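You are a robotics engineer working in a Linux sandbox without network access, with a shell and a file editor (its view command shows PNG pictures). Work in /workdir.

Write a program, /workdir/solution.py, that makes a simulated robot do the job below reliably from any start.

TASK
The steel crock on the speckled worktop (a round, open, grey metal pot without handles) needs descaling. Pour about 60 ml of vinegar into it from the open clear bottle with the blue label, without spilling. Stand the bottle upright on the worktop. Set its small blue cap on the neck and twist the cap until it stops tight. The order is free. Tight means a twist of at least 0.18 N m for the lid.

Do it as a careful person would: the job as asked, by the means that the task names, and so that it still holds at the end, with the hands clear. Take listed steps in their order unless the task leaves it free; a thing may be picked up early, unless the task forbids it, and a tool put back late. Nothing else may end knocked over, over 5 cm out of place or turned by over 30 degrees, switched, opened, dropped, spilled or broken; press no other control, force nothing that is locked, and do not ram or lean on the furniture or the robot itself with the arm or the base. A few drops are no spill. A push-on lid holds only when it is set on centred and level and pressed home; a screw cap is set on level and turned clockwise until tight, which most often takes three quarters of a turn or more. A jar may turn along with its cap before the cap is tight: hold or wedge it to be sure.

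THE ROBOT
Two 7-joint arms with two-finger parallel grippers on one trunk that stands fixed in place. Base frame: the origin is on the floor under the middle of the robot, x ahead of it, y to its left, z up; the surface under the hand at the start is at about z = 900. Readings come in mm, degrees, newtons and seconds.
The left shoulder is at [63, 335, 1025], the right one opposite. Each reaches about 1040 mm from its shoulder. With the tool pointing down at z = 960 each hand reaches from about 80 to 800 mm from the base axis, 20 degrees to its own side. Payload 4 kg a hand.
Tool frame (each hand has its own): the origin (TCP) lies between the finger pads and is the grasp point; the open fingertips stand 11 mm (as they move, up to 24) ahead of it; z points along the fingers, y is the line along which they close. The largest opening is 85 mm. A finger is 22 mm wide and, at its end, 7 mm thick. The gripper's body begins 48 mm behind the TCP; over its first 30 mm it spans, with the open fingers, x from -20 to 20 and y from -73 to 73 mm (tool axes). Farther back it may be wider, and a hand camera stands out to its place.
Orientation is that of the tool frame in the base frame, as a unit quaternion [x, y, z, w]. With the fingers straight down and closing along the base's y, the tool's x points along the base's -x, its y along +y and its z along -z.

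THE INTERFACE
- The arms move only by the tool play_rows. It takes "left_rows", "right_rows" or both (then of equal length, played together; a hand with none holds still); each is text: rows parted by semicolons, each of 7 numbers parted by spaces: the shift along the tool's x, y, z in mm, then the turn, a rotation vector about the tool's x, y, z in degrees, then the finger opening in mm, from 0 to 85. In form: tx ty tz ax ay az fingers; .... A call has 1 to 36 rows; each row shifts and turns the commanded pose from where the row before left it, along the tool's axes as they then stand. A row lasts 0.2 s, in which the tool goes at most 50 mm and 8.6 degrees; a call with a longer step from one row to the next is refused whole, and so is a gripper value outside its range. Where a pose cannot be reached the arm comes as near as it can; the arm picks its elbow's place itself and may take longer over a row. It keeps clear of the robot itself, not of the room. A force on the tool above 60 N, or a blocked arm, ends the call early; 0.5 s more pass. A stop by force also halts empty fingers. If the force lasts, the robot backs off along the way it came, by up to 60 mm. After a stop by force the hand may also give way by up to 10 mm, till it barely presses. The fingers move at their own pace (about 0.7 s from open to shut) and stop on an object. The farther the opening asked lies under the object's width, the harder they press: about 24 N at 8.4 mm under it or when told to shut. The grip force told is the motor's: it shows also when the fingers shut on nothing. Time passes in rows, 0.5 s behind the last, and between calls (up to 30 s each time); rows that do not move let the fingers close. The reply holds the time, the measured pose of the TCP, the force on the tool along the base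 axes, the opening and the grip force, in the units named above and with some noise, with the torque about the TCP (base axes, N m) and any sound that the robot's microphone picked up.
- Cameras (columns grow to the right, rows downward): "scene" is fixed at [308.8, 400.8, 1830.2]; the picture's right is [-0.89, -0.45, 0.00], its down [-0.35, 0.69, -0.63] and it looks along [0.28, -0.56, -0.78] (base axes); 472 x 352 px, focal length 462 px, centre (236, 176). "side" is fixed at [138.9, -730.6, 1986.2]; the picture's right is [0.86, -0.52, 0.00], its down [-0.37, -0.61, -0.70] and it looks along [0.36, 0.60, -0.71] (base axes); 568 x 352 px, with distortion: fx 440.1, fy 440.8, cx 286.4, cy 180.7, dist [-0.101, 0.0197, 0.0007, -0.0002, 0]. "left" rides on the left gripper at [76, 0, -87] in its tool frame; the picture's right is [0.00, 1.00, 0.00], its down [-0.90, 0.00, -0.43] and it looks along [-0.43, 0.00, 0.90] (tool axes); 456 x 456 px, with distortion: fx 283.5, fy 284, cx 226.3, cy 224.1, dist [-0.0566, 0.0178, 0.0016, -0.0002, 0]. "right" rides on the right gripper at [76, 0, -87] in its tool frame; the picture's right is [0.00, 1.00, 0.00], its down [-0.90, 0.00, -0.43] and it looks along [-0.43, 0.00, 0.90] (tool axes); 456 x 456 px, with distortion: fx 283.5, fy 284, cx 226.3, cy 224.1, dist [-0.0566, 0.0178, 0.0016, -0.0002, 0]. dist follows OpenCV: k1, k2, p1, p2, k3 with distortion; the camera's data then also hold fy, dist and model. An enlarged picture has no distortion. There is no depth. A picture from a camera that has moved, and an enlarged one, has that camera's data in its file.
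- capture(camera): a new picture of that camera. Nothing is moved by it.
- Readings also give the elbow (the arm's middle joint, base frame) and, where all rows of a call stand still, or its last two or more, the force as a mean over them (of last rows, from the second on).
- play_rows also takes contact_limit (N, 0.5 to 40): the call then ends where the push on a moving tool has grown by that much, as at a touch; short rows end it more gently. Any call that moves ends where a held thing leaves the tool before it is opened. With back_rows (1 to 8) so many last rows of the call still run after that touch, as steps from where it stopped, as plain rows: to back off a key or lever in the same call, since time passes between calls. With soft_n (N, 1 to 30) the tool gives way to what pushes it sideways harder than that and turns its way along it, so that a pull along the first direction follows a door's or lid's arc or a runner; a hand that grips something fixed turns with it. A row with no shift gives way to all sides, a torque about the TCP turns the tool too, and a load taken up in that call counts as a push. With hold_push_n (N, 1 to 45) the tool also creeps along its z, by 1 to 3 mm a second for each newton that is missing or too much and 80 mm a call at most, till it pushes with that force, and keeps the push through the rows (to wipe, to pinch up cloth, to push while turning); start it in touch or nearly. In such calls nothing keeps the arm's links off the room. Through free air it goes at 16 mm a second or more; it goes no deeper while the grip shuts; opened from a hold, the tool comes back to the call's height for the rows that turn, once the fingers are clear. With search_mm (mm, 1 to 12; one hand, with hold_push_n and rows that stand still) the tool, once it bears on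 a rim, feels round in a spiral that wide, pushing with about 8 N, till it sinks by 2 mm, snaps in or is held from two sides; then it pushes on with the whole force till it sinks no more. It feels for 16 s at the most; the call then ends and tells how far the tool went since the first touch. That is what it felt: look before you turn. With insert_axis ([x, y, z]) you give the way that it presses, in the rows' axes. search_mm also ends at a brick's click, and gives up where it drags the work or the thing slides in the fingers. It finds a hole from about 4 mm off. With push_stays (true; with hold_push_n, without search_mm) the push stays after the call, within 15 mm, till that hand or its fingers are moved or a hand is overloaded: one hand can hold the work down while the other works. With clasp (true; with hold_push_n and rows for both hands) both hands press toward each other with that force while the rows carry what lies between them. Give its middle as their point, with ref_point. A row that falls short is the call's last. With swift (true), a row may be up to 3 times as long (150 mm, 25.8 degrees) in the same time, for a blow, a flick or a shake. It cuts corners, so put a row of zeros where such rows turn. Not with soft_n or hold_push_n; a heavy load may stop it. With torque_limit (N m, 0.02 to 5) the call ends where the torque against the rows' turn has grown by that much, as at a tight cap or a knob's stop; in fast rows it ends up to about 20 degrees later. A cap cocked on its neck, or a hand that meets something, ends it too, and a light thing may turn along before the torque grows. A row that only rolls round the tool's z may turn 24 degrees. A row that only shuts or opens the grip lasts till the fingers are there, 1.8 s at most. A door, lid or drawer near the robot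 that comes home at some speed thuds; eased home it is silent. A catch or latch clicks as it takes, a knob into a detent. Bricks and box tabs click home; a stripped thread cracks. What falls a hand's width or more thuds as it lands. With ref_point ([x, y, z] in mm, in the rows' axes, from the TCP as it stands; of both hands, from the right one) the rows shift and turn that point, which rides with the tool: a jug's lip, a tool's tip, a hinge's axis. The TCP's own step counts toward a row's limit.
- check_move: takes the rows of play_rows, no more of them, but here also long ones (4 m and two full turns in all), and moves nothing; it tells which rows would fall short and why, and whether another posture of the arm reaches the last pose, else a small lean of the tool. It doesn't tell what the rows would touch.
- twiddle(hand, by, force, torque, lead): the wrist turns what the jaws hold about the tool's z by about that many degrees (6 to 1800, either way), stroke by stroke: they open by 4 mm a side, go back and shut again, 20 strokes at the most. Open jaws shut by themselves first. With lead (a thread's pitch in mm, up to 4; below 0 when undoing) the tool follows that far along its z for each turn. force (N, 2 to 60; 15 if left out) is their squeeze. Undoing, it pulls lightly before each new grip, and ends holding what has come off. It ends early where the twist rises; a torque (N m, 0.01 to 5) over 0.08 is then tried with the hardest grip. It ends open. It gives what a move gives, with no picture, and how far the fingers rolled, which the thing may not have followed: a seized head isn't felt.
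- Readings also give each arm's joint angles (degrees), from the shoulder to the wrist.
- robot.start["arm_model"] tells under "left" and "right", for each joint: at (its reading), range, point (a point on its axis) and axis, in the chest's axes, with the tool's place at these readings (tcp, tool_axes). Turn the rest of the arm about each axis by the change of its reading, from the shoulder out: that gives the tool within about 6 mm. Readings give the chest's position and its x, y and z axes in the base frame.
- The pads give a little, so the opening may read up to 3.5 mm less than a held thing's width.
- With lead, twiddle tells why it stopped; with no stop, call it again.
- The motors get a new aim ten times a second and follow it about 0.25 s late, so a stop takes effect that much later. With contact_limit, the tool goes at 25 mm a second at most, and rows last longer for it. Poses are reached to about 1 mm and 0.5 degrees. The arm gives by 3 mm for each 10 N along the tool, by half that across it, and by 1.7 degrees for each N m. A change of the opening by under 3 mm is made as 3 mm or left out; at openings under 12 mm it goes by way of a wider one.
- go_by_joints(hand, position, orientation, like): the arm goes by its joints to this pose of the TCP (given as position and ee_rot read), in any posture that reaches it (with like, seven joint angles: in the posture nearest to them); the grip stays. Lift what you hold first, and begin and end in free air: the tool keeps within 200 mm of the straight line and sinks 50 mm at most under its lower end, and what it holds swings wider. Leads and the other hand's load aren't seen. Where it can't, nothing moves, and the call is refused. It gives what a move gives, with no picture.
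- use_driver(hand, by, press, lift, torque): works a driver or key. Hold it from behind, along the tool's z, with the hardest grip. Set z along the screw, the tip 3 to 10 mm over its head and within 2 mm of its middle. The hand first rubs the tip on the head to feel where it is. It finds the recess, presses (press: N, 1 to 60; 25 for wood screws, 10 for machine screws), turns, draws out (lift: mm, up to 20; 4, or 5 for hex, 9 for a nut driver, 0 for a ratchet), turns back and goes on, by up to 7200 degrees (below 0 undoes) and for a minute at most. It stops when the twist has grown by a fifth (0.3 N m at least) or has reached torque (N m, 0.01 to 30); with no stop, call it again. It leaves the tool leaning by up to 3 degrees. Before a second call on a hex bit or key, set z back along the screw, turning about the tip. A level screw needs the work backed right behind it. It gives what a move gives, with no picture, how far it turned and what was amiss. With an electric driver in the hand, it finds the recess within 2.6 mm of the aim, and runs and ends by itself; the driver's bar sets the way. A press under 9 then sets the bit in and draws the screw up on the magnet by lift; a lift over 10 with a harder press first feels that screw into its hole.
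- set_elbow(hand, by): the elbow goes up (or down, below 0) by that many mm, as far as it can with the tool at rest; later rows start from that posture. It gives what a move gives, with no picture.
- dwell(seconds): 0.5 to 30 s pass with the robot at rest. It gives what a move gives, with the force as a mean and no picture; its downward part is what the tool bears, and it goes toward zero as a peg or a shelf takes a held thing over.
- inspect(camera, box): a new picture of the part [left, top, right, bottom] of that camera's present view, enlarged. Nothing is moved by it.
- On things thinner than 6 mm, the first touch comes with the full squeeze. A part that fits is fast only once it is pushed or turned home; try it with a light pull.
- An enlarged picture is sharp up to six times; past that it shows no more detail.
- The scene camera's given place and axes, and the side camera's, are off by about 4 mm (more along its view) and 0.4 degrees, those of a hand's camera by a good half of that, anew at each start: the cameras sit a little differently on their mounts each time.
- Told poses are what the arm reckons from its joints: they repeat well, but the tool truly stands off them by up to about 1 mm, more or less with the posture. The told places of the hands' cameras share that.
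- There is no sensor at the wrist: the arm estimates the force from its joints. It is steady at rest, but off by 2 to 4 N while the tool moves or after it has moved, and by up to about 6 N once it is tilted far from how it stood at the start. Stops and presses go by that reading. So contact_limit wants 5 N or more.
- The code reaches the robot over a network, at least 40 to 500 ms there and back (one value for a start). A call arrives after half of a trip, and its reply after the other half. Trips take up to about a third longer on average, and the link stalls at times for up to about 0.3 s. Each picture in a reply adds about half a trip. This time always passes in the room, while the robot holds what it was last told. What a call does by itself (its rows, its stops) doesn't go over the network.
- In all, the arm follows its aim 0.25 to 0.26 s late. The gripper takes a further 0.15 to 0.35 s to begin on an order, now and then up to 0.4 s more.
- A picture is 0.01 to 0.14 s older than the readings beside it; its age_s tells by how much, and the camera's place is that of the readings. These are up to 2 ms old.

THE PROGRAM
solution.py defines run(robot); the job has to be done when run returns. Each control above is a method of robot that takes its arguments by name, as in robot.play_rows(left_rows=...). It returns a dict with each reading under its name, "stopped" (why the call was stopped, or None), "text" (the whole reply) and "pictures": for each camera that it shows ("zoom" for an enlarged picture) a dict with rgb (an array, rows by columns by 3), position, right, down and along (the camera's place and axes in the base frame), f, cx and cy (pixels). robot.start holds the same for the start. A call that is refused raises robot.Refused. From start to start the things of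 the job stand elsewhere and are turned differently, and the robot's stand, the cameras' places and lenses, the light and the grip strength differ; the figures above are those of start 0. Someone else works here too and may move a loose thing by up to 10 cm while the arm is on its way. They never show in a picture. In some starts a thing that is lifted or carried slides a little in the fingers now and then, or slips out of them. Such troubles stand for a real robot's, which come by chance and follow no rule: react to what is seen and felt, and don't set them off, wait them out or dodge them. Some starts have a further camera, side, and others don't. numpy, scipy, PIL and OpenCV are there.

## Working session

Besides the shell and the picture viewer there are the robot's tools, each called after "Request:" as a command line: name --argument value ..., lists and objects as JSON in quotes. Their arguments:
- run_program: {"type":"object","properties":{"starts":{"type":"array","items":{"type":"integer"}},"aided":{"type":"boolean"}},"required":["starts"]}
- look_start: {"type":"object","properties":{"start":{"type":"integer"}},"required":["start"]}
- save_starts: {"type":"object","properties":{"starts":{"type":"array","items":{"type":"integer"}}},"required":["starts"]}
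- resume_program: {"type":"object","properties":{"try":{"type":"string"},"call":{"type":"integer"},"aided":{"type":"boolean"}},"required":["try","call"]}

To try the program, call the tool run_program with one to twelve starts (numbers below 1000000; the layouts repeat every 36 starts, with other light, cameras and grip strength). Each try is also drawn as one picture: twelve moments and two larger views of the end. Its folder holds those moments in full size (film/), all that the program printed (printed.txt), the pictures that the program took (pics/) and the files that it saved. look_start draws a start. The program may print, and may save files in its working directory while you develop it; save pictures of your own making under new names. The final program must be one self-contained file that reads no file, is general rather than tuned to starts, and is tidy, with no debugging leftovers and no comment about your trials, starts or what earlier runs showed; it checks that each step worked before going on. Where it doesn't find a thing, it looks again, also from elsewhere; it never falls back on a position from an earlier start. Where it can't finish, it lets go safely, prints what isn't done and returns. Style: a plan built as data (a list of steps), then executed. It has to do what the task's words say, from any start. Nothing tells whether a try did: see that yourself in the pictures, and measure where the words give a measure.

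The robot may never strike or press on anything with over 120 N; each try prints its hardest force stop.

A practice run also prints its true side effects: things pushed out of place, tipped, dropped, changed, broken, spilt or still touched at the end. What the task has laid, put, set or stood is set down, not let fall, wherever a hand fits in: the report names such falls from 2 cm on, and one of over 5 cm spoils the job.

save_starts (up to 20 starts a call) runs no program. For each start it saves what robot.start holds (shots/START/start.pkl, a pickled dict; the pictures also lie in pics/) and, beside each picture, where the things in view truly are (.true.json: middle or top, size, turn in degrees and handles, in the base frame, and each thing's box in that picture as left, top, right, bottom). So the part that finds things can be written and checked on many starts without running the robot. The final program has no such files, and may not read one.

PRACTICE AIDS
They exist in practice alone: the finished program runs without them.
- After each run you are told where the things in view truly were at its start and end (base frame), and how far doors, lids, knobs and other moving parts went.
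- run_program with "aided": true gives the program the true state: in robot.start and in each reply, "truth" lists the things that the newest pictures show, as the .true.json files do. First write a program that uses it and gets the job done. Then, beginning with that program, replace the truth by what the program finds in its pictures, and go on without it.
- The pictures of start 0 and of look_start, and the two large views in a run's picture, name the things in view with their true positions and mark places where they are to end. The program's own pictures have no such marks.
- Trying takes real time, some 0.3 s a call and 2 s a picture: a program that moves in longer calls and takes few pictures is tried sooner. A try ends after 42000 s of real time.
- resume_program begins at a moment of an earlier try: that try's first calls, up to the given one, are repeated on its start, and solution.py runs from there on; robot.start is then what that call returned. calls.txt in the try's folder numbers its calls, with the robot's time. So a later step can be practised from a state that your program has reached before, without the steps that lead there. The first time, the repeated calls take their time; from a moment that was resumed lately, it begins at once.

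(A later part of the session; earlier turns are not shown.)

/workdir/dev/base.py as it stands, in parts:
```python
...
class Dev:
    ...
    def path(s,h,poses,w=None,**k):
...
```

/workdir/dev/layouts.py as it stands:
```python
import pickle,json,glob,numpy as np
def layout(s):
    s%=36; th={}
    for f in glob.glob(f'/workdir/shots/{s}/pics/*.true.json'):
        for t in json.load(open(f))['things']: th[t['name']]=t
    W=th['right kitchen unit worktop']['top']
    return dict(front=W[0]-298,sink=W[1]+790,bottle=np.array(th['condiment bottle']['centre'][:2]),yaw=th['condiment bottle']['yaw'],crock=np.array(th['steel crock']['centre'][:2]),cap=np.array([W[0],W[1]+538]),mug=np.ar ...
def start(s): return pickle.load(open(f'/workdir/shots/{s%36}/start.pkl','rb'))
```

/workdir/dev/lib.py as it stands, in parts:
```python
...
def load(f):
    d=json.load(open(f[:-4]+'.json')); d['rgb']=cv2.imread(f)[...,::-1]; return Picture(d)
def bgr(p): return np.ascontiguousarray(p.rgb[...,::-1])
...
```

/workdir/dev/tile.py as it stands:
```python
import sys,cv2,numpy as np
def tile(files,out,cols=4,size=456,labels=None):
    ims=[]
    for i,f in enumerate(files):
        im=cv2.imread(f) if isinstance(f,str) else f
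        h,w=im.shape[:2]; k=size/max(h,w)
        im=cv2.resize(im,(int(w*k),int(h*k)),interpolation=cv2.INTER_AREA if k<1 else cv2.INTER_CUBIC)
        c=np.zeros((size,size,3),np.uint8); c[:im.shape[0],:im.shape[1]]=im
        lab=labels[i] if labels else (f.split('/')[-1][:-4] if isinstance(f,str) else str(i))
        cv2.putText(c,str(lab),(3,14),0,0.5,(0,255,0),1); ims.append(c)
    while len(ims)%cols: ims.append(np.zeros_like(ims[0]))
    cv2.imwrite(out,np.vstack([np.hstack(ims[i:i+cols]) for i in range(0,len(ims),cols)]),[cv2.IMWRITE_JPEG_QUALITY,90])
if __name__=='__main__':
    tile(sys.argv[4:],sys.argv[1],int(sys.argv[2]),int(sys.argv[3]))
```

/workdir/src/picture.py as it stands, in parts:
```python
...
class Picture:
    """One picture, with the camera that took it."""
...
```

```bash
cd /workdir; cat dev/lib.py dev/x1.py dev/e7.py
```

```text
import sys,json,glob,pickle,time,cv2,numpy as np
sys.path.insert(0,'/workdir/dev')
from layouts import *
from tile import tile
import os
for _f in ('core','picture','vision','plan'):
    if os.path.exists(f'/workdir/src/{_f}.py'): exec(compile(open(f'/workdir/src/{_f}.py').read(),_f,'exec'))
np.set_printoptions(precision=1,suppress=True,linewidth=200)
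def load(f):
    d=json.load(open(f[:-4]+'.json')); d['rgb']=cv2.imread(f)[...,::-1]; return Picture(d)
def bgr(p): return np.ascontiguousarray(p.rgb[...,::-1])
def draw(im,p,pts,col=(0,255,0),closed=False):
    cv2.polylines(im,[np.round(p.project(pts)*16).astype(np.int32)],closed,col,1,cv2.LINE_AA,4)
def meet(*pairs):
    A=np.zeros((3,3));b=np.zeros(3)
    for p,u in pairs:
        r=p.rays(u);M=np.eye(3)-np.outer(r,r);A+=M;b+=M@p.position
    return np.linalg.solve(A,b)

import pickle, time
SIZES = {"bottle": (BOTTLE_R, BOTTLE_H), "crock": (CROCK_R, CROCK_H), "cap": (CAP_R, CAP_H)}
NAMES = {"condiment bottle": "bottle", "steel crock": "crock", "lid": "cap"}
np.set_printoptions(precision=1, suppress=True, linewidth=200)

class X:
    def __init__(s, robot):
        s.rig = Rig(robot); s.T = {}; s.log = []; s.spent = {}; s.pics = []
        call = s.rig.call
        def logged(name, **k):
            t0 = time.time()
            try: r = call(name, **k)
            except robot.Refused as e: print('REFUSED', name, np.array(k.get('like', 0)), e); raise
            s.spent[name] = s.spent.get(name, 0) + time.time() - t0
            s.log.append((name, k, {a: b for a, b in r.items() if a != 'pictures'}))
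            s.note(r)
            if r.get('stopped') and 'asked' not in r['stopped']: print('STOPPED', len(s.log), name, r['stopped'])
            return r
        s.rig.call = logged
        s.note(robot.start)
        W = s.T['right kitchen unit worktop']['top']
        s.front, s.sink = W[0] - 298, W[1] + 790
        s.T.setdefault('lid', {'centre': [W[0], W[1] + 538, 909]})
        s.clutter = [(W[0] + 160, W[1] + 18, 108, 22)] + ([(*s.T['mug']['centre'][:2], 65, 100)] if 'mug' in s.T else [])
    def note(s, r):
        for t in r.get('truth') or []: s.T[t['name']] = t
    def place(s, n):
        return np.array(s.T[{v: k for k, v in NAMES.items()}[n]]['centre'][:2], float)
    def room(s, hand, without=(), balls=True):
        cyl = [(*s.place(n), *SIZES[n]) for n in SIZES if n not in without] + s.clutter
        return Room(s.front, s.sink, cyl, s.rig.balls(OTHER[hand]) if balls is True else balls)
    def choose(s, only=None):
        best = None
        for hand in ([only] if only else SIDE):
            arm = s.rig.arm[hand]
            rs = plan_grasp(Routes(arm, arm.seeds(40)), s.place('bottle'), s.room(hand, balls=None), s.room(hand, ['bottle'], None))
            w = plan_pour(rs.best(40), Grip(), s.place('crock'), s.room(hand, ['bottle'], None)).winner()
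            if w is not None and (best is None or w['worth'] > best[1]['worth']): best = (hand, w)
        s.holder, s.route = best; o = s.helper = OTHER[s.holder]
        c, r = s.rig.arm[s.holder].balls(np.vstack([s.route['trace'], s.rig.joints(s.holder)]), OPEN)
        eyes = [(x, SIDE[o] * y, z, -y / 1000) for x in (250, 350, 450) for y in (300, 420, 540) for z in (1300, 1400)]
        s.watch = plan_view(s.rig.arm[o], s.rig.joints(o), eyes, at_height(s.place('crock'), 1025), s.room(o, balls=(c.reshape(-1, 3), np.tile(r, len(c)) + 30)))
    def take(s, pics=True):
        rig, h, g = s.rig, s.holder, Grip(); yaw = s.route['grasp_yaw']
        if not rig.swing(s.helper, s.watch['posture'], s.room(s.helper)): print('NO PARK')
        ok = rig.swing(h, s.route['posture'], s.room(h))
        if not ok: print('NO SWING'); return False
        p, axes = g.upright(s.place('bottle'), yaw)
        pic = s.shot('above', h); s.zoom('above_ring', pic, h, at_height(s.place('bottle'), TOP + 165), 45)
        rig.move(h, (p - heading(yaw) * STAND_OFF, axes))
        for i in range(4):
            b0 = s.place('bottle'); s.shot('before', h)
            if np.linalg.norm(b0 - s.place('bottle')) > 3: print('MOVED', b0, s.place('bottle'))
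            p, axes = g.upright(s.place('bottle'), yaw)
            rig.move(h, (p - heading(yaw) * 70, axes), (p, axes), shift=15)
            rig.fingers(h, 0)
            s.held('gripped')
            ok = rig.shift(h, UP * CARRY_LIFT, shift=10)
            s.held('lifted'); b = s.T['condiment bottle']
            slid = b['centre'][2] - 93 + GRIP_HEIGHT - rig.pose(h)[0][2]
            print('lift', ok, rig.width(h), rig.now[h + '_grasp_force'], 'slid %.1f' % slid, b['tilt'])
            if ok and rig.width(h) > 50 and abs(slid) < 3: return True
            rig.move(h, (p - UP * (slid if rig.width(h) > 50 else 0), axes), shift=5)
            rig.fingers(h, OPEN); rig.move(h, (p - heading(yaw) * STAND_OFF, axes), shift=15)
    def save(s): pickle.dump(s.log, open('log.pkl', 'wb')); pickle.dump(s.pics, open('pics.pkl', 'wb'))
    def keep(s, tag, cam, pic):
        s.pics.append(dict(tag=tag, cam=cam, pic=dict(pic.__dict__), T=dict(s.T), now={a: b for a, b in s.rig.now.items() if a != 'pictures'})); return pic
    def shot(s, tag, cam): return s.keep(tag, cam, s.rig.capture(cam))
    def zoom(s, tag, pic, cam, P, r): return s.keep(tag, cam, s.rig.close_up(pic, cam, P, r))
    def held(s, tag): return s.keep(tag, s.holder, s.rig.enlarge(s.holder, [108, 110, 348, 350]))

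    def stand(s):
        rig, h, o, g = s.rig, s.holder, s.helper, Grip()
        arm, oa = rig.arm[h], rig.arm[o]
        room = s.room(h, ['bottle'])
        spots = np.array([(x, y, 0) for x in s.front + np.array([70, 110, 150, 190]) for y in np.arange(-400, s.sink - 110, 60)])
        spots = spots[[min(np.hypot(p[0] - c[0], p[1] - c[1]) - c[2] for c in room.cylinders) > 110 for p in spots]]
        r = plan_set_down(Routes(arm, rig.joints(h)), g, spots, room).best(200); best = None
        for i in range(len(r)):
            if any((r['spot'][i] == r['spot'][j]).all() for j in range(i)): continue
            c, rad = arm.balls(r['trace'][i, -2], 53); cyl = s.room(o, ['bottle', 'cap']).cylinders
            f = plan_fetch(Routes(oa, oa.seeds(20)), s.place('cap'), Room(s.front, s.sink, cyl + [(*r['spot'][i, :2], 27, 150)], (c[0], rad))).best(20)
            w = plan_twist(f, r['spot'][i, :2], Room(s.front, s.sink, cyl, (c[0][:12], rad[:12]))).winner()
            if w is not None and (best is None or w['worth'] > best[1]['worth']): best = (i, w)
            if best and best[1]['safe'] > 0.9: break
        i, s.fetch = best; s.spot = r['spot'][i, :2]; s.yaw = yaw = r['stand_yaw'][i]; lift = r['return_lift'][i]
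        rig.move(h, (at_height(rig.aim[h][0], TOP + g.height + lift), rig.aim[h][1]), g.upright(s.spot, yaw, lift), g.upright(s.spot, yaw, CARRY_LIFT), shift=20, turn=5)
        s.held('over_spot'); f0 = rig.now[h + '_ft_force']
        rig.move(h, g.upright(s.spot, yaw, -5), shift=2, contact_limit=6)
        print('down %.1f' % (rig.pose(h)[0][2] - TOP - g.height), f0, rig.now[h + '_ft_force'])
        rig.fingers(h, 66); rig.move(h, g.upright(s.spot, yaw)); rig.fingers(h, 0); s.held('stood')
    def pick(s):
        rig, o, w = s.rig, s.helper, s.fetch
        rig.fingers(o, CAP_OPEN)
        if not rig.swing(o, w['posture'], s.room(o)): print('NO SWING'); return False
        axes = tool_axes(w['cap_yaw'], 90.)
        s.shot('cap_above', o)
        rig.move(o, (at_height(s.place('cap'), TOP + CAP_HOVER), axes)); pic = s.shot('cap_hover', o)
        s.zoom('cap_hover_z', pic, o, at_height(s.place('cap'), TOP + 9), 40)
        rig.move(o, (at_height(s.place('cap'), TOP + CAP_GRIP), axes), shift=10)
        rig.fingers(o, 0); s.keep('cap_gripped', o, rig.enlarge(o, [146, 170, 306, 330]))
        rig.move(o, (at_height(s.place('cap'), TOP + CAP_HOVER), axes), (w['above'], axes), shift=15)
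        s.neck_axes = tool_axes(w['neck_yaw'], 90.)
        rig.move(o, (at_height(w['above'], TOP + BOTTLE_H + NECK_HOVER), axes), (at_height(s.place('bottle'), TOP + BOTTLE_H + NECK_HOVER), s.neck_axes), shift=20)
        s.shot('neck_hover', o); s.keep('neck_hover_z', o, rig.enlarge(o, [146, 170, 306, 330]))
        return rig.width(o) > 28
    def state(s, tag):
        rig, o = s.rig, s.helper; n = rig.now; t = s.T['lid']; b = s.T['condiment bottle']
        print(tag, rig.pose(o)[0], 'F', n[o + '_ft_force'], 'M', n[o + '_moment'], 'w', rig.width(o), 'q7', rig.joints(o)[6], '| lid', t['centre'], t['yaw'], t['tilt'], 'bottle', b['centre'], b['yaw'], b['tilt'], '| hF', n[s.holder + '_ft_force'], n[s.holder + '_moment'])

def survey(x):
    rig = x.rig
    for h in SIDE: x.keep('start', h, Picture(rig.robot.start['pictures'][h]))
    for h in SIDE:
        eyes = [(ex, SIDE[h] * y, z, abs(ex - 350) / 500 + abs(y - 170) / 500 + abs(z - 1380) / 500) for ex in (300, 350) for y in (170, 260) for z in (1330, 1380)]
        w = plan_view(rig.arm[h], rig.joints(h), eyes, np.array([730, SIDE[h] * 170, 900.]), Room(282, 170, [], rig.balls(OTHER[h]), 1090))
        ok = w is not None and rig.swing(h, w['posture'], Room(282, 170, [], rig.balls(OTHER[h]), 1090))
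        if not ok: print('no survey view', h, w is None)
    for h in SIDE:
        pic = x.shot('survey', h)
        for name, z, r in (('bottle', 93, 130), ('crock', 90, 120), ('cap', 9, 50)):
            P = at_height(x.place(name), TOP + z); u = pic.project(P)
            if (u > 20).all() and (u < 436).all() and (P[1] > 0) == (h == 'left'): x.zoom('survey_' + name, pic, h, P, r)

def brief(r): return {a: b for a, b in r.items() if not a.startswith(('left', 'right', 'chest', 'text', 'truth', 'pictures', 'stopped in', 'stopped'))}

def run(robot):
    x = X(robot); rig = x.rig; rng = np.random.default_rng(int(x.place('bottle')[0]))
    try:
        survey(x); x.choose()
        if not x.take(): return
        h, o, g, r = x.holder, x.helper, Grip(), x.route
        crock = x.place('crock'); pose = lambda roll: g.pouring(crock, r['pour_yaw'], r['side'], np.array(float(roll)))
        side = g.upright(g.beside(crock, r['pour_yaw'], r['side']), r['pour_yaw'], r['carry_lift'])
        rig.move(h, (at_height(rig.aim[h][0], TOP + g.height + r['carry_lift']), rig.aim[h][1]), side, shift=20, turn=5)
        x.held('beside')
        rig.move(h, pose(60), shift=15, turn=4)
        pic = x.shot('watch', o); x.zoom('watch_z', pic, o, at_height(crock, TOP + 120), 130)
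        rig.move(h, side, shift=15, turn=4)
        x.stand()
        if not x.pick(): return
        a = rng.uniform(0, 360); d = rng.choice([1, 2, 3.]); neck = x.place('bottle') + heading(a)[:2] * d
        rig.move(o, (at_height(neck, TOP + BOTTLE_H + 32), x.neck_axes), shift=10)
        z0 = rig.pose(o)[0][2]
        rep = rig.call('play_rows', **{o + '_rows': '0 0 0 0 0 0 0;0 0 0 0 0 0 0'}, hold_push_n=6, search_mm=4)
        x.keep('seated', o, rig.enlarge(o, [146, 170, 306, 330])); t = x.T['lid']; b = x.T['condiment bottle']
        print('offset', d, brief(rep), 'sank %.1f' % (z0 - rig.pose(o)[0][2]), t['centre'], t['tilt'], b['centre'], b['tilt'])
        if t['centre'][2] > 1088: return
        total = 0
        for k in range(5):
            A0 = rig.pose(o)[1]
            rep = rig.call('play_rows', **{o + '_rows': ';'.join(['0 0 0 0 0 8 0'] * 15)}, hold_push_n=4, torque_limit=0.3)
            turned = turn_between(A0, rig.pose(o)[1])[2]; total += turned
            rig.wait(0.6); m0 = [rig.now[a + '_moment'][2] for a in (h, o)]
            rig.aim[o] = rig.pose(o); rig.fingers(o, 44); rig.wait(0.6); m1 = [rig.now[a + '_moment'][2] for a in (h, o)]
            x.keep('turned', o, rig.enlarge(o, [146, 170, 306, 330])); t = x.T['lid']
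            print('turned %.0f' % turned, 'dM', np.subtract(m0, m1).round(2).tolist(), t['centre'], t['yaw'], x.T['condiment bottle']['yaw'])
            if rep['stopped'] and turned < 20: break
            p, A = rig.aim[o]; rig.move(o, (at_height(p, TOP + 199), A0), turn=8); rig.fingers(o, 0)
        rig.fingers(o, CAP_OPEN); rig.shift(o, UP * 40)
        rig.fingers(h, OPEN); rig.shift(h, -heading(x.yaw) * 100); x.shot('end', h)
    finally:
        x.save()
```

```bash
cd /workdir; cat dev/tile.py dev/layouts.py; cat dev/e6.py; cat > dev/pk.py <<'EOF'
from lib import *
def pk(run):
    out=[]
    for d in pickle.load(open(f'/workdir/{run}/pics.pkl','rb')):
        p=Picture.__new__(Picture); p.__dict__.update(d['pic']); d['p']=p; out.append(d)
    return out
RUNS=sorted(os.path.dirname(f)[9:] for f in glob.glob('/workdir/runs/015_*/pics.pkl'))
def sheet(ims,out,cols,size=None,labels=None):
    size=size or 456
    ims=[cv2.resize(i,(size,int(size*i.shape[0]/i.shape[1])),interpolation=cv2.INTER_AREA if size<i.shape[1] else cv2.INTER_CUBIC) for i in ims]
    H=max(i.shape[0] for i in ims); rows=-(-len(ims)//cols)
    S=np.zeros((rows*H,cols*size,3),np.uint8)
    for k,i in enumerate(ims):
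        if i.ndim==2: i=np.dstack([i]*3)
        i=i.copy()
        if labels: cv2.putText(i,str(labels[k]),(4,14),0,0.45,(0,0,255),1,cv2.LINE_AA)
        S[k//cols*H:k//cols*H+i.shape[0],k%cols*size:(k%cols+1)*size]=i
    cv2.imwrite(out,S)
if __name__=='__main__':
    tags=sys.argv[4:]; ims=[];lab=[]
    for r in RUNS:
        for d in pk(r):
            if d['tag'] in tags: ims.append(bgr(d['p'])); lab.append(f"{r[14:]} {d['tag']} {d['cam']}")
    sheet(ims,sys.argv[1],int(sys.argv[2]),int(sys.argv[3]),lab); print(len(ims))
EOF
cd dev; python pk.py ../v/a.png 5 400 survey
```

```text
import sys,cv2,numpy as np
def tile(files,out,cols=4,size=456,labels=None):
    ims=[]
    for i,f in enumerate(files):
        im=cv2.imread(f) if isinstance(f,str) else f
        h,w=im.shape[:2]; k=size/max(h,w)
        im=cv2.resize(im,(int(w*k),int(h*k)),interpolation=cv2.INTER_AREA if k<1 else cv2.INTER_CUBIC)
        c=np.zeros((size,size,3),np.uint8); c[:im.shape[0],:im.shape[1]]=im
        lab=labels[i] if labels else (f.split('/')[-1][:-4] if isinstance(f,str) else str(i))
        cv2.putText(c,str(lab),(3,14),0,0.5,(0,255,0),1); ims.append(c)
    while len(ims)%cols: ims.append(np.zeros_like(ims[0]))
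    cv2.imwrite(out,np.vstack([np.hstack(ims[i:i+cols]) for i in range(0,len(ims),cols)]),[cv2.IMWRITE_JPEG_QUALITY,90])
if __name__=='__main__':
    tile(sys.argv[4:],sys.argv[1],int(sys.argv[2]),int(sys.argv[3]))
import pickle,json,glob,numpy as np
def layout(s):
    s%=36; th={}
    for f in glob.glob(f'/workdir/shots/{s}/pics/*.true.json'):
        for t in json.load(open(f))['things']: th[t['name']]=t
    W=th['right kitchen unit worktop']['top']
    return dict(front=W[0]-298,sink=W[1]+790,bottle=np.array(th['condiment bottle']['centre'][:2]),yaw=th['condiment bottle']['yaw'],crock=np.array(th['steel crock']['centre'][:2]),cap=np.array([W[0],W[1]+538]),mug=np.array(th['mug']['centre'][:2]) if 'mug' in th else None,plate=np.array([W[0]+160,W[1]+18]))
def start(s): return pickle.load(open(f'/workdir/shots/{s%36}/start.pkl','rb'))

def capping(x, mode):
    rig = x.rig
    x.stand(); x.pick(); o = x.helper
    x.state('hover')
    neck = x.place('bottle')
    rig.move(o, (at_height(neck, TOP + BOTTLE_H + 32), x.neck_axes), shift=10); rig.capture(o); x.state('near')
    rig.move(o, (at_height(neck, TOP + BOTTLE_H), x.neck_axes), shift=2, contact_limit=5); rig.capture(o); x.state('touch')
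    for k in range(3):
        if mode == 0:
            r = rig.call('twiddle', hand=o, by=360, force=15, torque=0.25, lead=3)
            print({a: b for a, b in r.items() if not a.startswith(('left', 'right', 'chest', 'text', 'truth'))})
        else:
            r = rig.call('play_rows', **{o + '_rows': ';'.join(['0 0 0 0 0 10 0'] * 12)}, hold_push_n=5, torque_limit=0.3)
            print({a: b for a, b in r.items() if not a.startswith(('left', 'right', 'chest', 'text', 'truth'))})
        rig.capture(o); x.state('turn')
        if mode == 1:
            if r['stopped']: break
            rig.call('play_rows', **{o + '_rows': ';'.join(['0 0 0 0 0 0 44'] + ['0 0 0 0 0 -20 44'] * 6 + ['0 0 0 0 0 0 0'])})
    rig.aim[o] = rig.pose(o); rig.fingers(o, CAP_OPEN); rig.shift(o, UP * 40); rig.capture(o); x.state('end')
    h = x.holder; rig.aim[h] = rig.pose(h); rig.fingers(h, OPEN); rig.shift(h, -heading(x.yaw) * 100); rig.capture(h)

def retained(x, tilt):
    rig, h, g, r = x.rig, x.holder, Grip(), x.route
    crock = x.place('crock'); pose = lambda roll: g.pouring(crock, r['pour_yaw'], r['side'], np.array(float(roll)))
    side = g.upright(g.beside(crock, r['pour_yaw'], r['side']), r['pour_yaw'], r['carry_lift'])
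    rig.move(h, (at_height(rig.aim[h][0], TOP + g.height + r['carry_lift']), rig.aim[h][1]), side, shift=20, turn=5)
    rig.move(h, pose(60), pose(75), pose(84), shift=15, turn=4)
    rig.move(h, *[pose(a) for a in np.linspace(84, g.roll_for(tilt), 4)[1:]], turn=0.6)
    rig.wait(8); rig.capture(x.helper); print('TILT', tilt, g.tilt(rig.pose(h)[1]), x.T['condiment bottle']['tilt'])
    rig.move(h, pose(75), pose(60), side, shift=15, turn=4); rig.wait(2); rig.enlarge(h, [118, 130, 338, 350])
    p, axes = side
    rig.move(h, (at_height(p, TOP + 190) - heading(r['pour_yaw']) * 20 + heading(r['pour_yaw'] + 90 * r['side']) * 60, axes), shift=20)
    rig.move(h, (rig.aim[h][0], tool_axes(r['pour_yaw'], GRIP_PITCH, r['side'] * 125)), turn=6)
    rig.wait(5)

def run(robot):
    x = X(robot)
    todo = {510: ('cap', 0), 405: ('cap', 1), 501: ('cap', 0), 545: ('cap', 1)}
    bx = int(x.place('bottle')[0])
    try:
        x.choose()
        if not x.take(): return
        if bx in todo: capping(x, todo[bx][1])
        else: retained(x, TILTS[bx])
    finally:
        x.save()
TILTS={318: 90, 529: 92, 390: 93.5, 372: 95, 431: 96, 652: 97, 520: 98, 417: 100}
20
```

View /workdir/v/a.png

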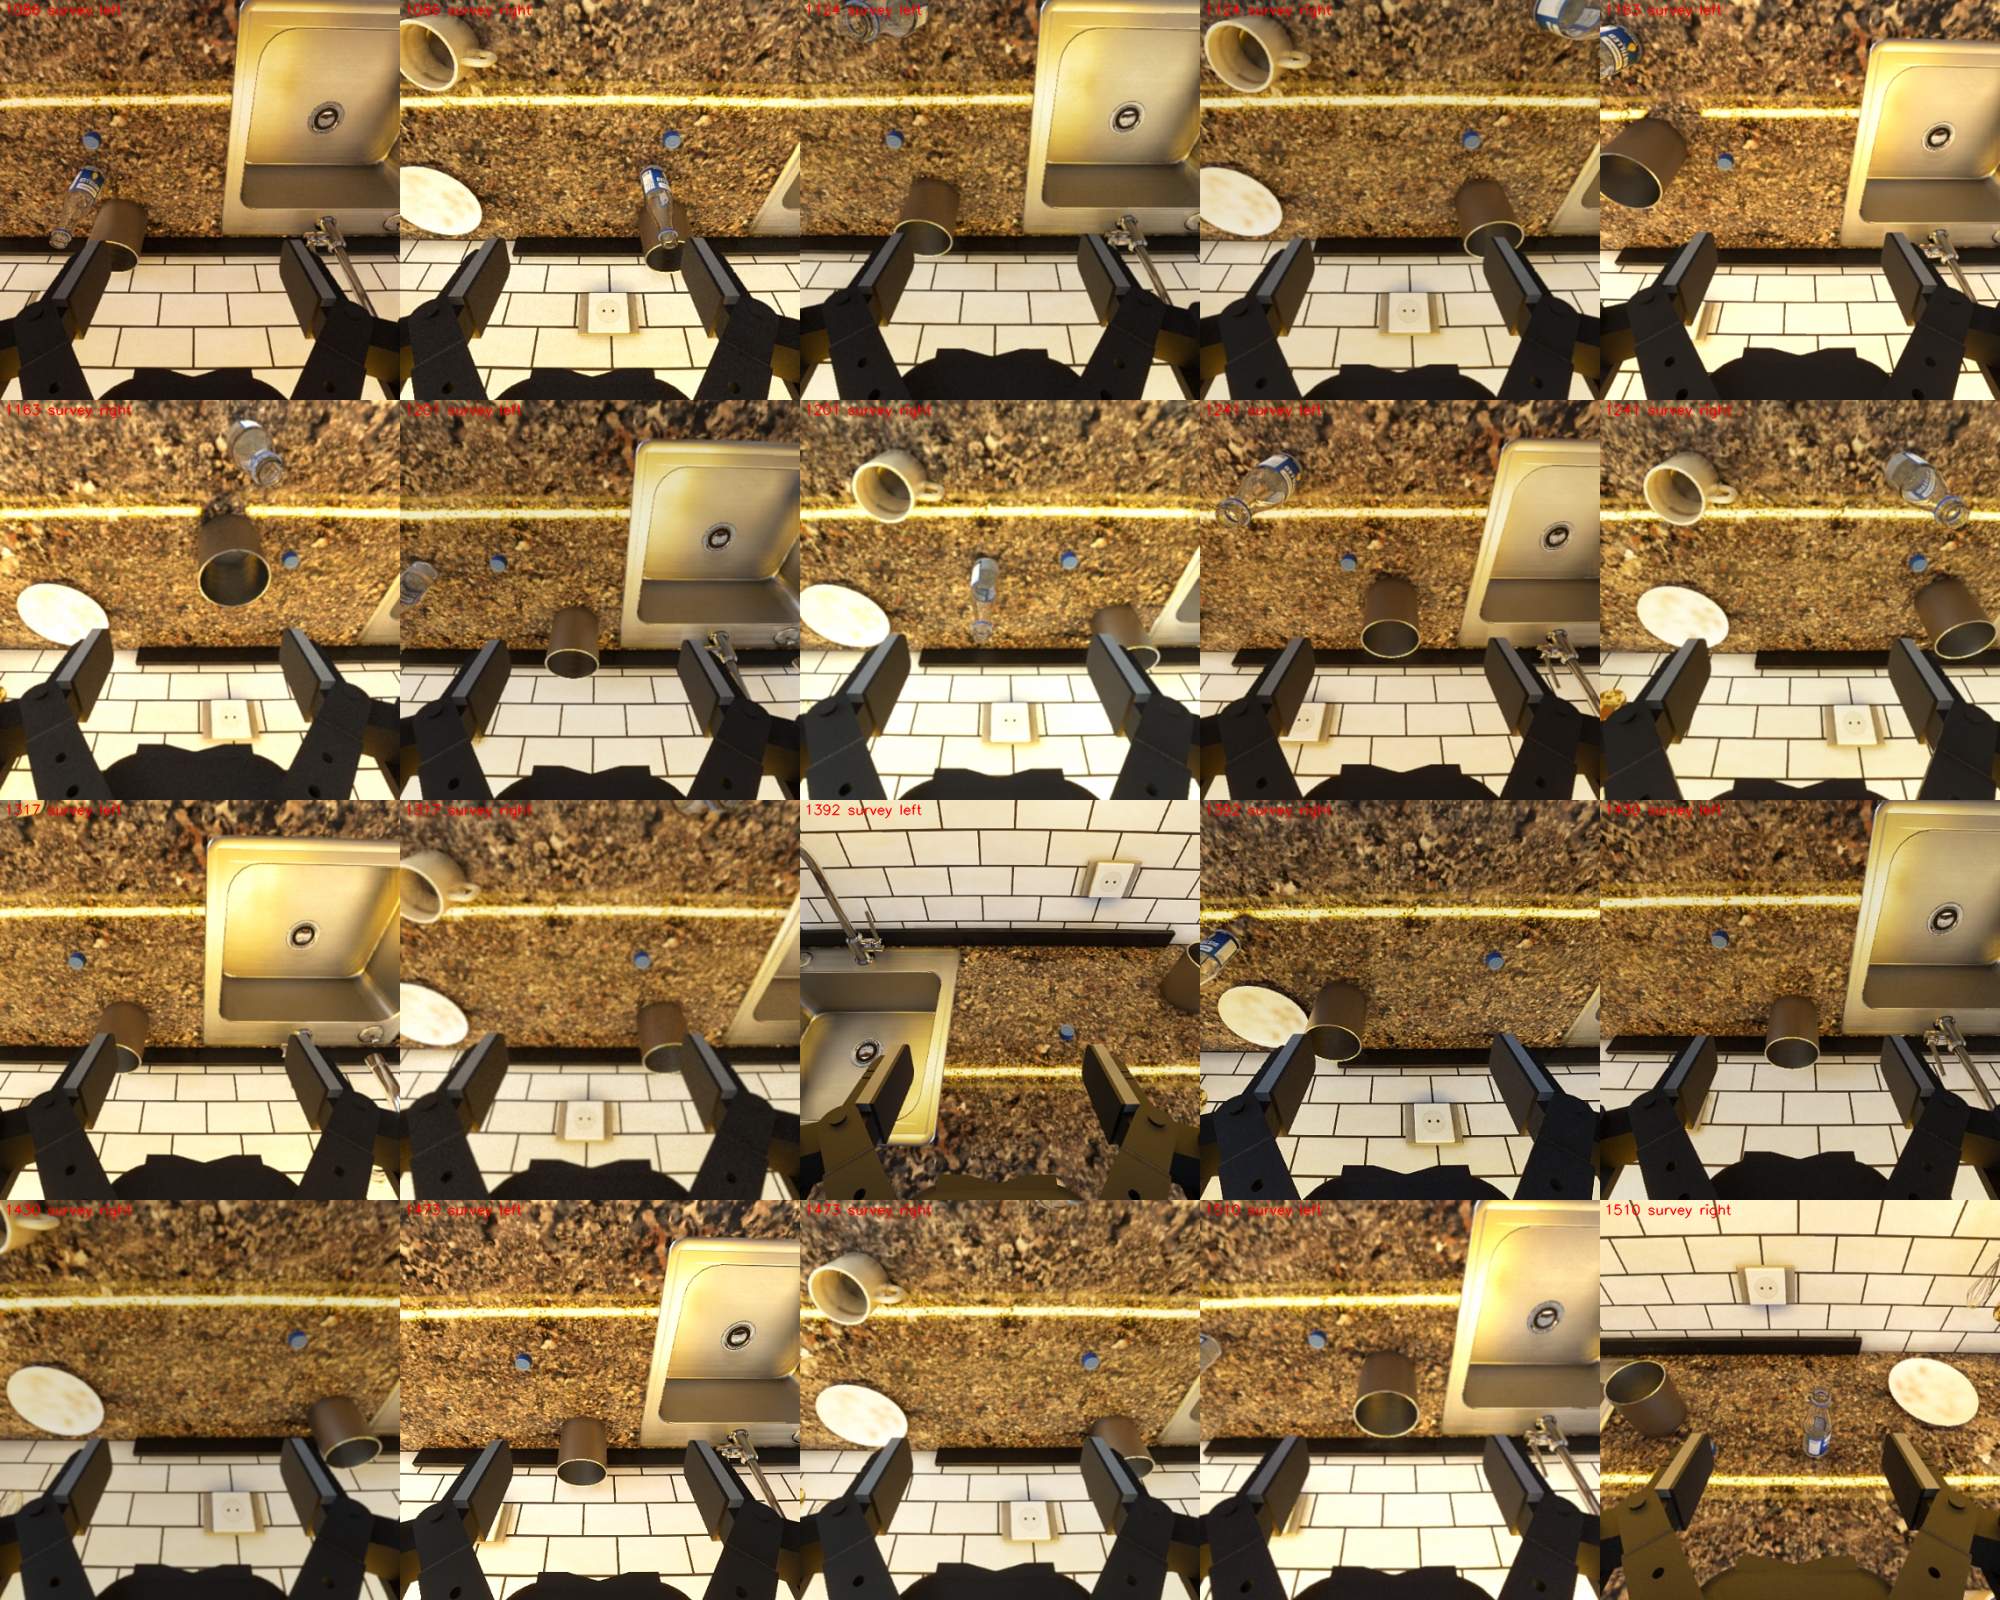

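```bash
cd /workdir/dev; python pk.py ../v/a.png 5 360 start;  python pk.py ../v/b.png 6 330 above above_ring before
```

```text
20
33
```

View /workdir/v/a.png

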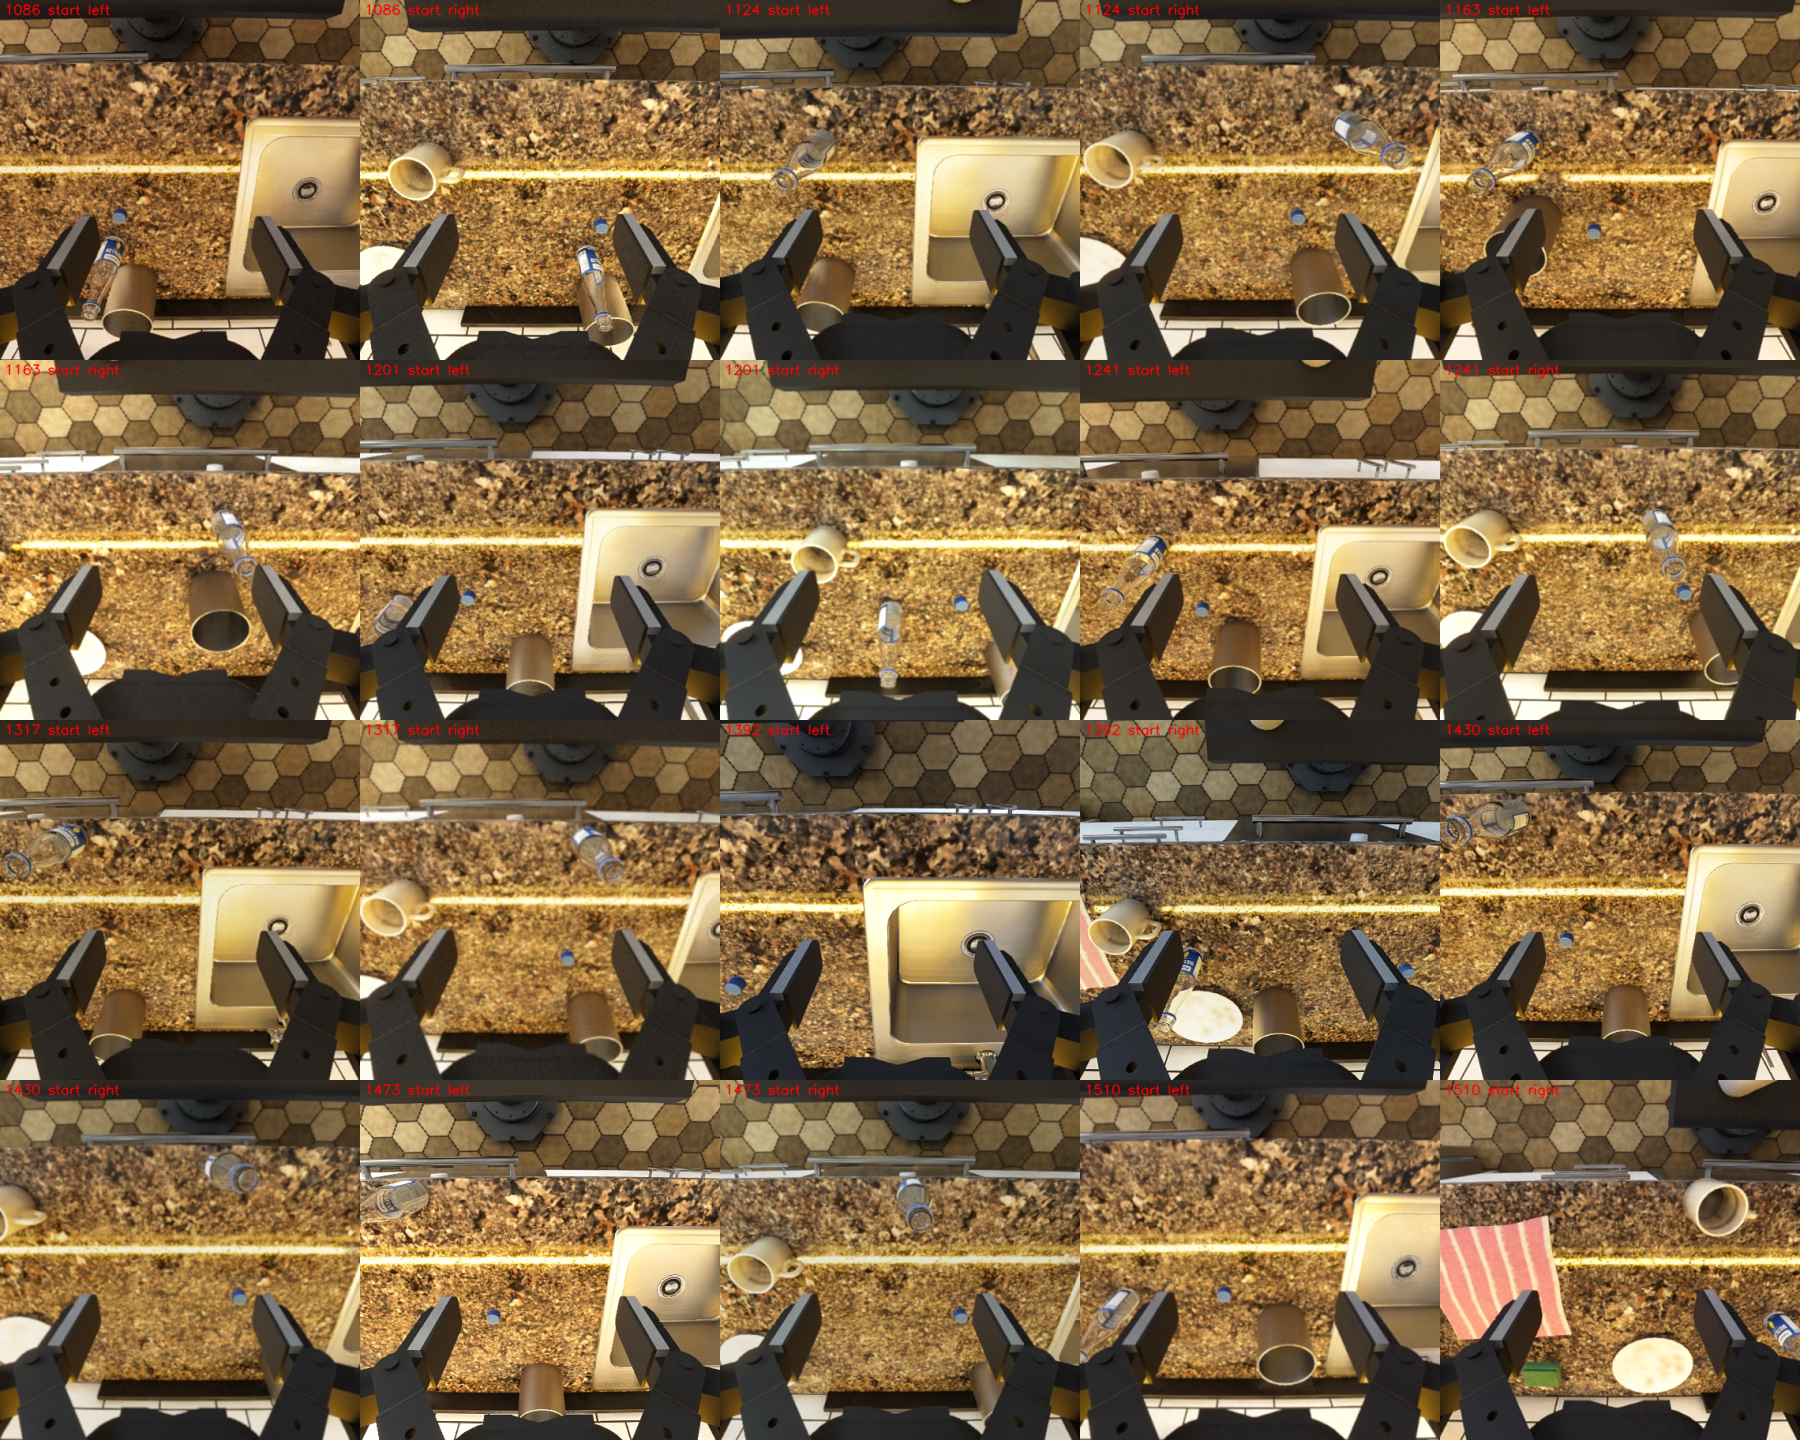

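View /workdir/v/b.png

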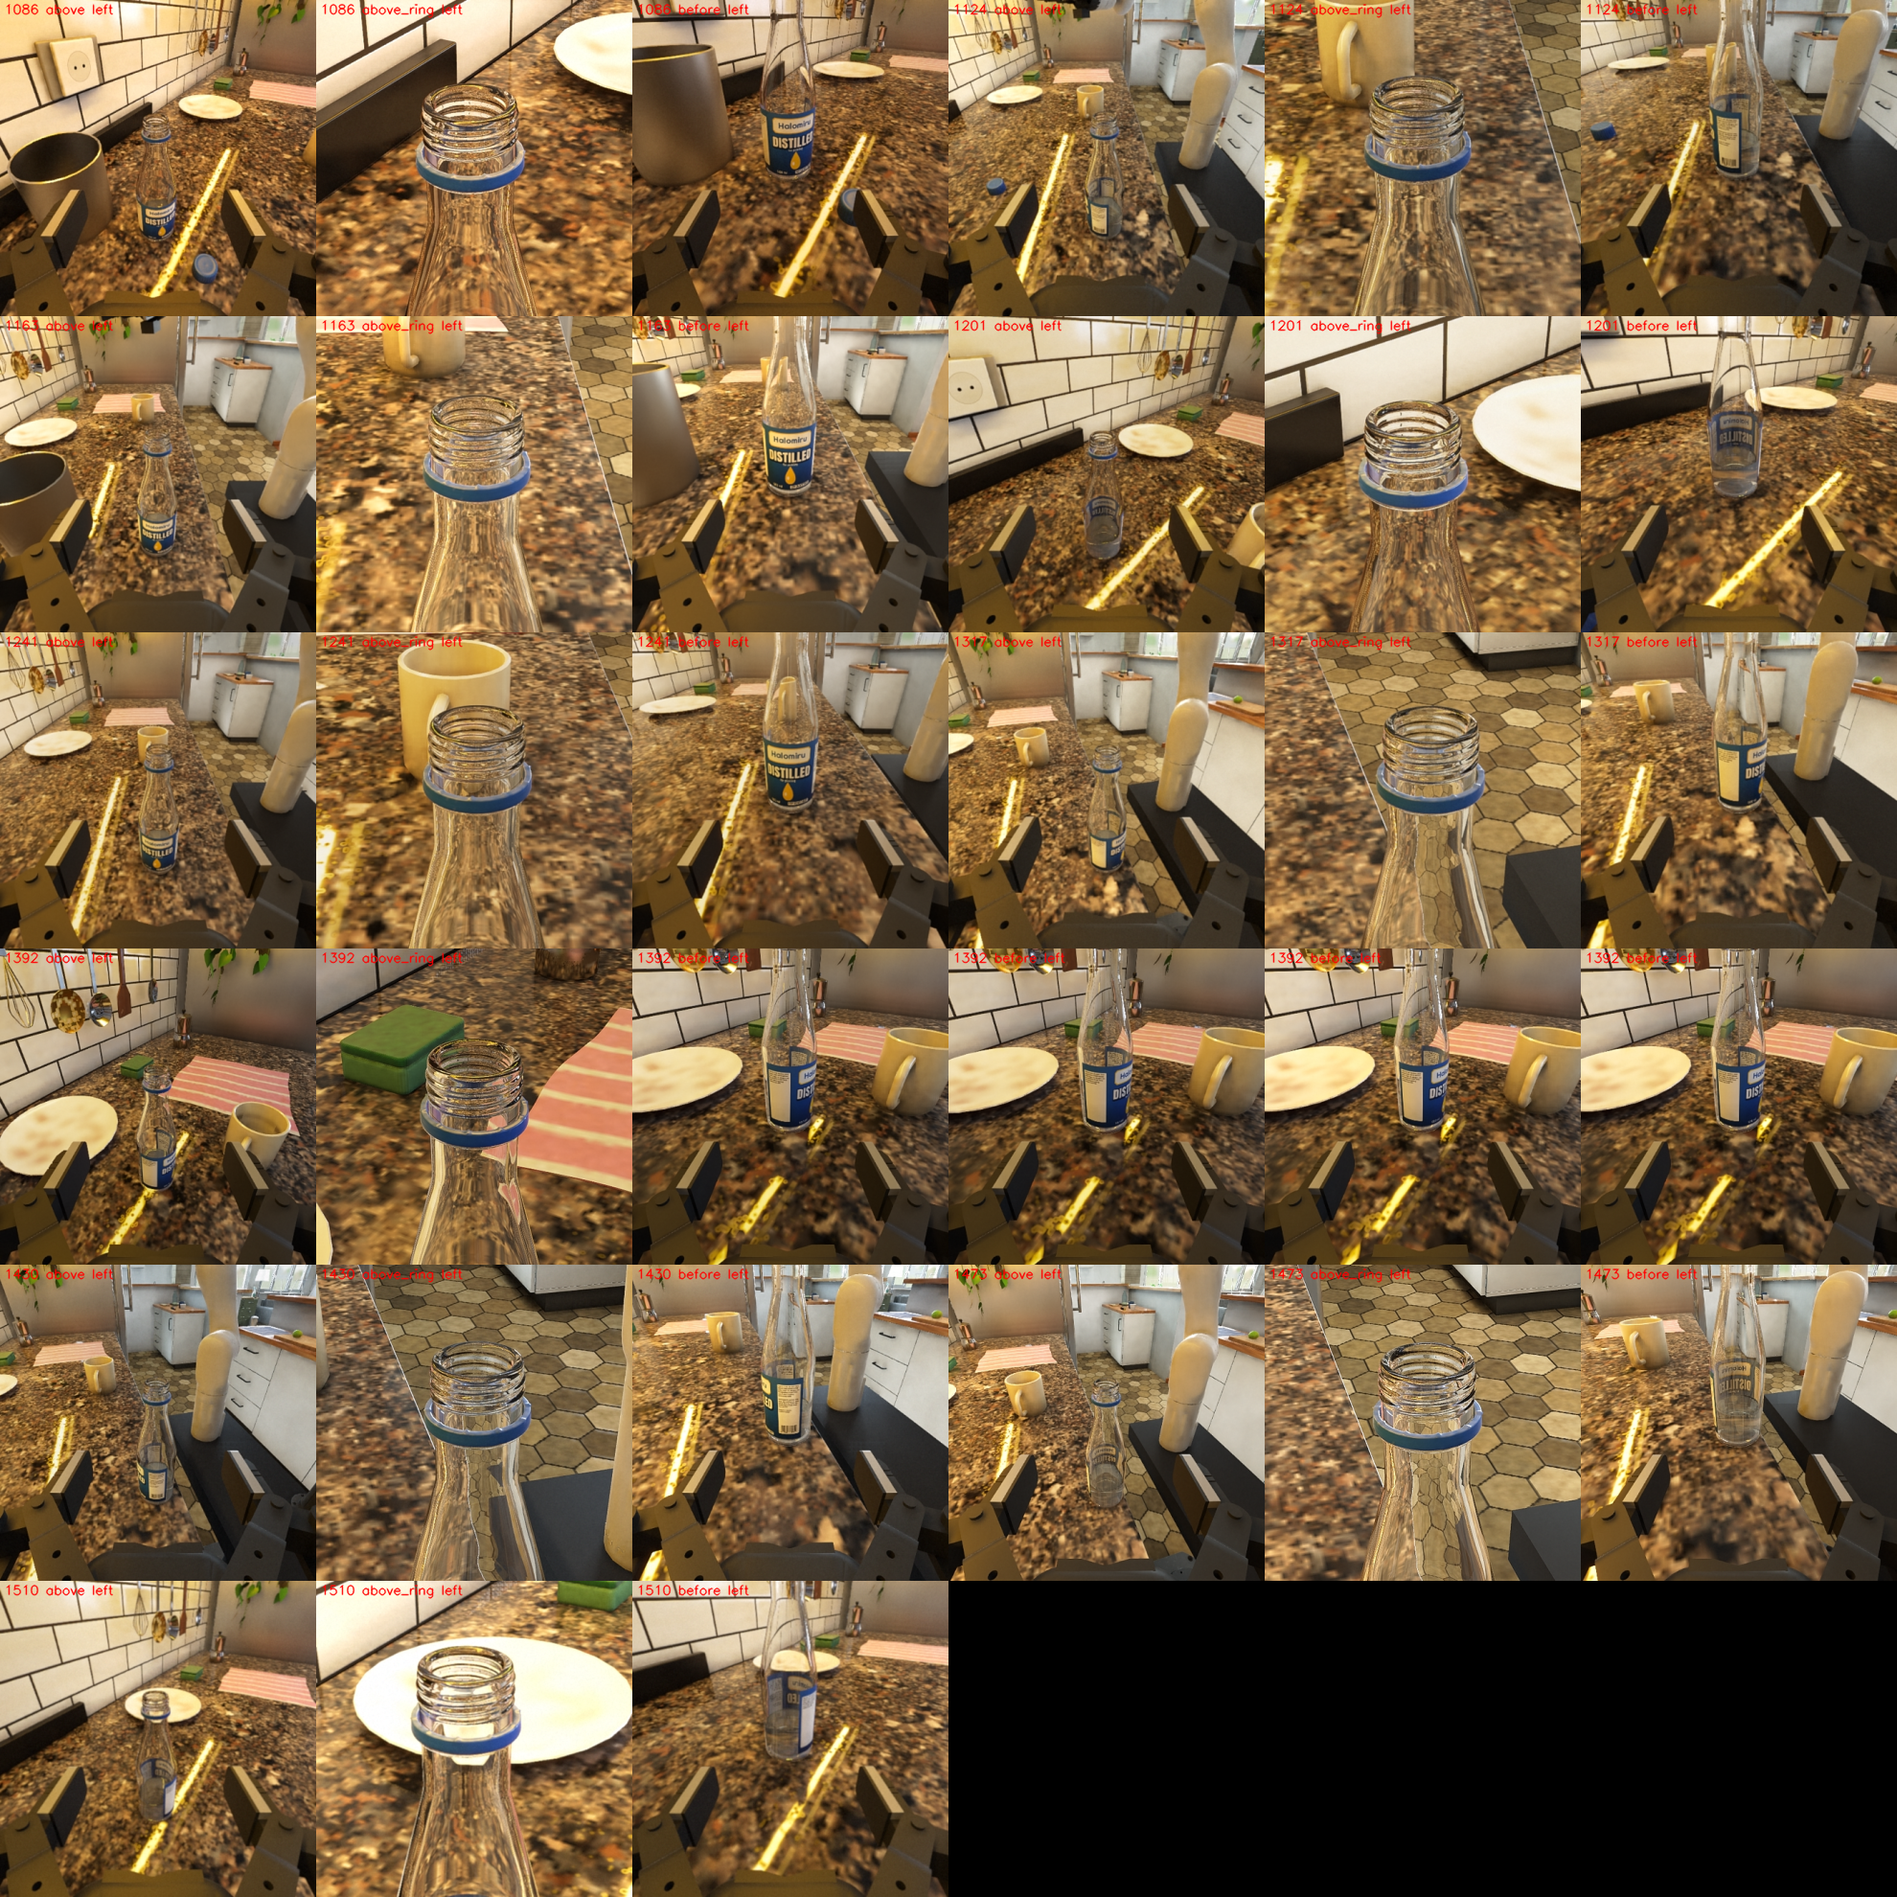

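```bash
cd /workdir/dev; python pk.py ../v/a.png 6 330 watch watch_z;  python pk.py ../v/b.png 7 280 cap_above cap_hover cap_hover_z cap_gripped neck_hover neck_hover_z seated
```

```text
18
56
```

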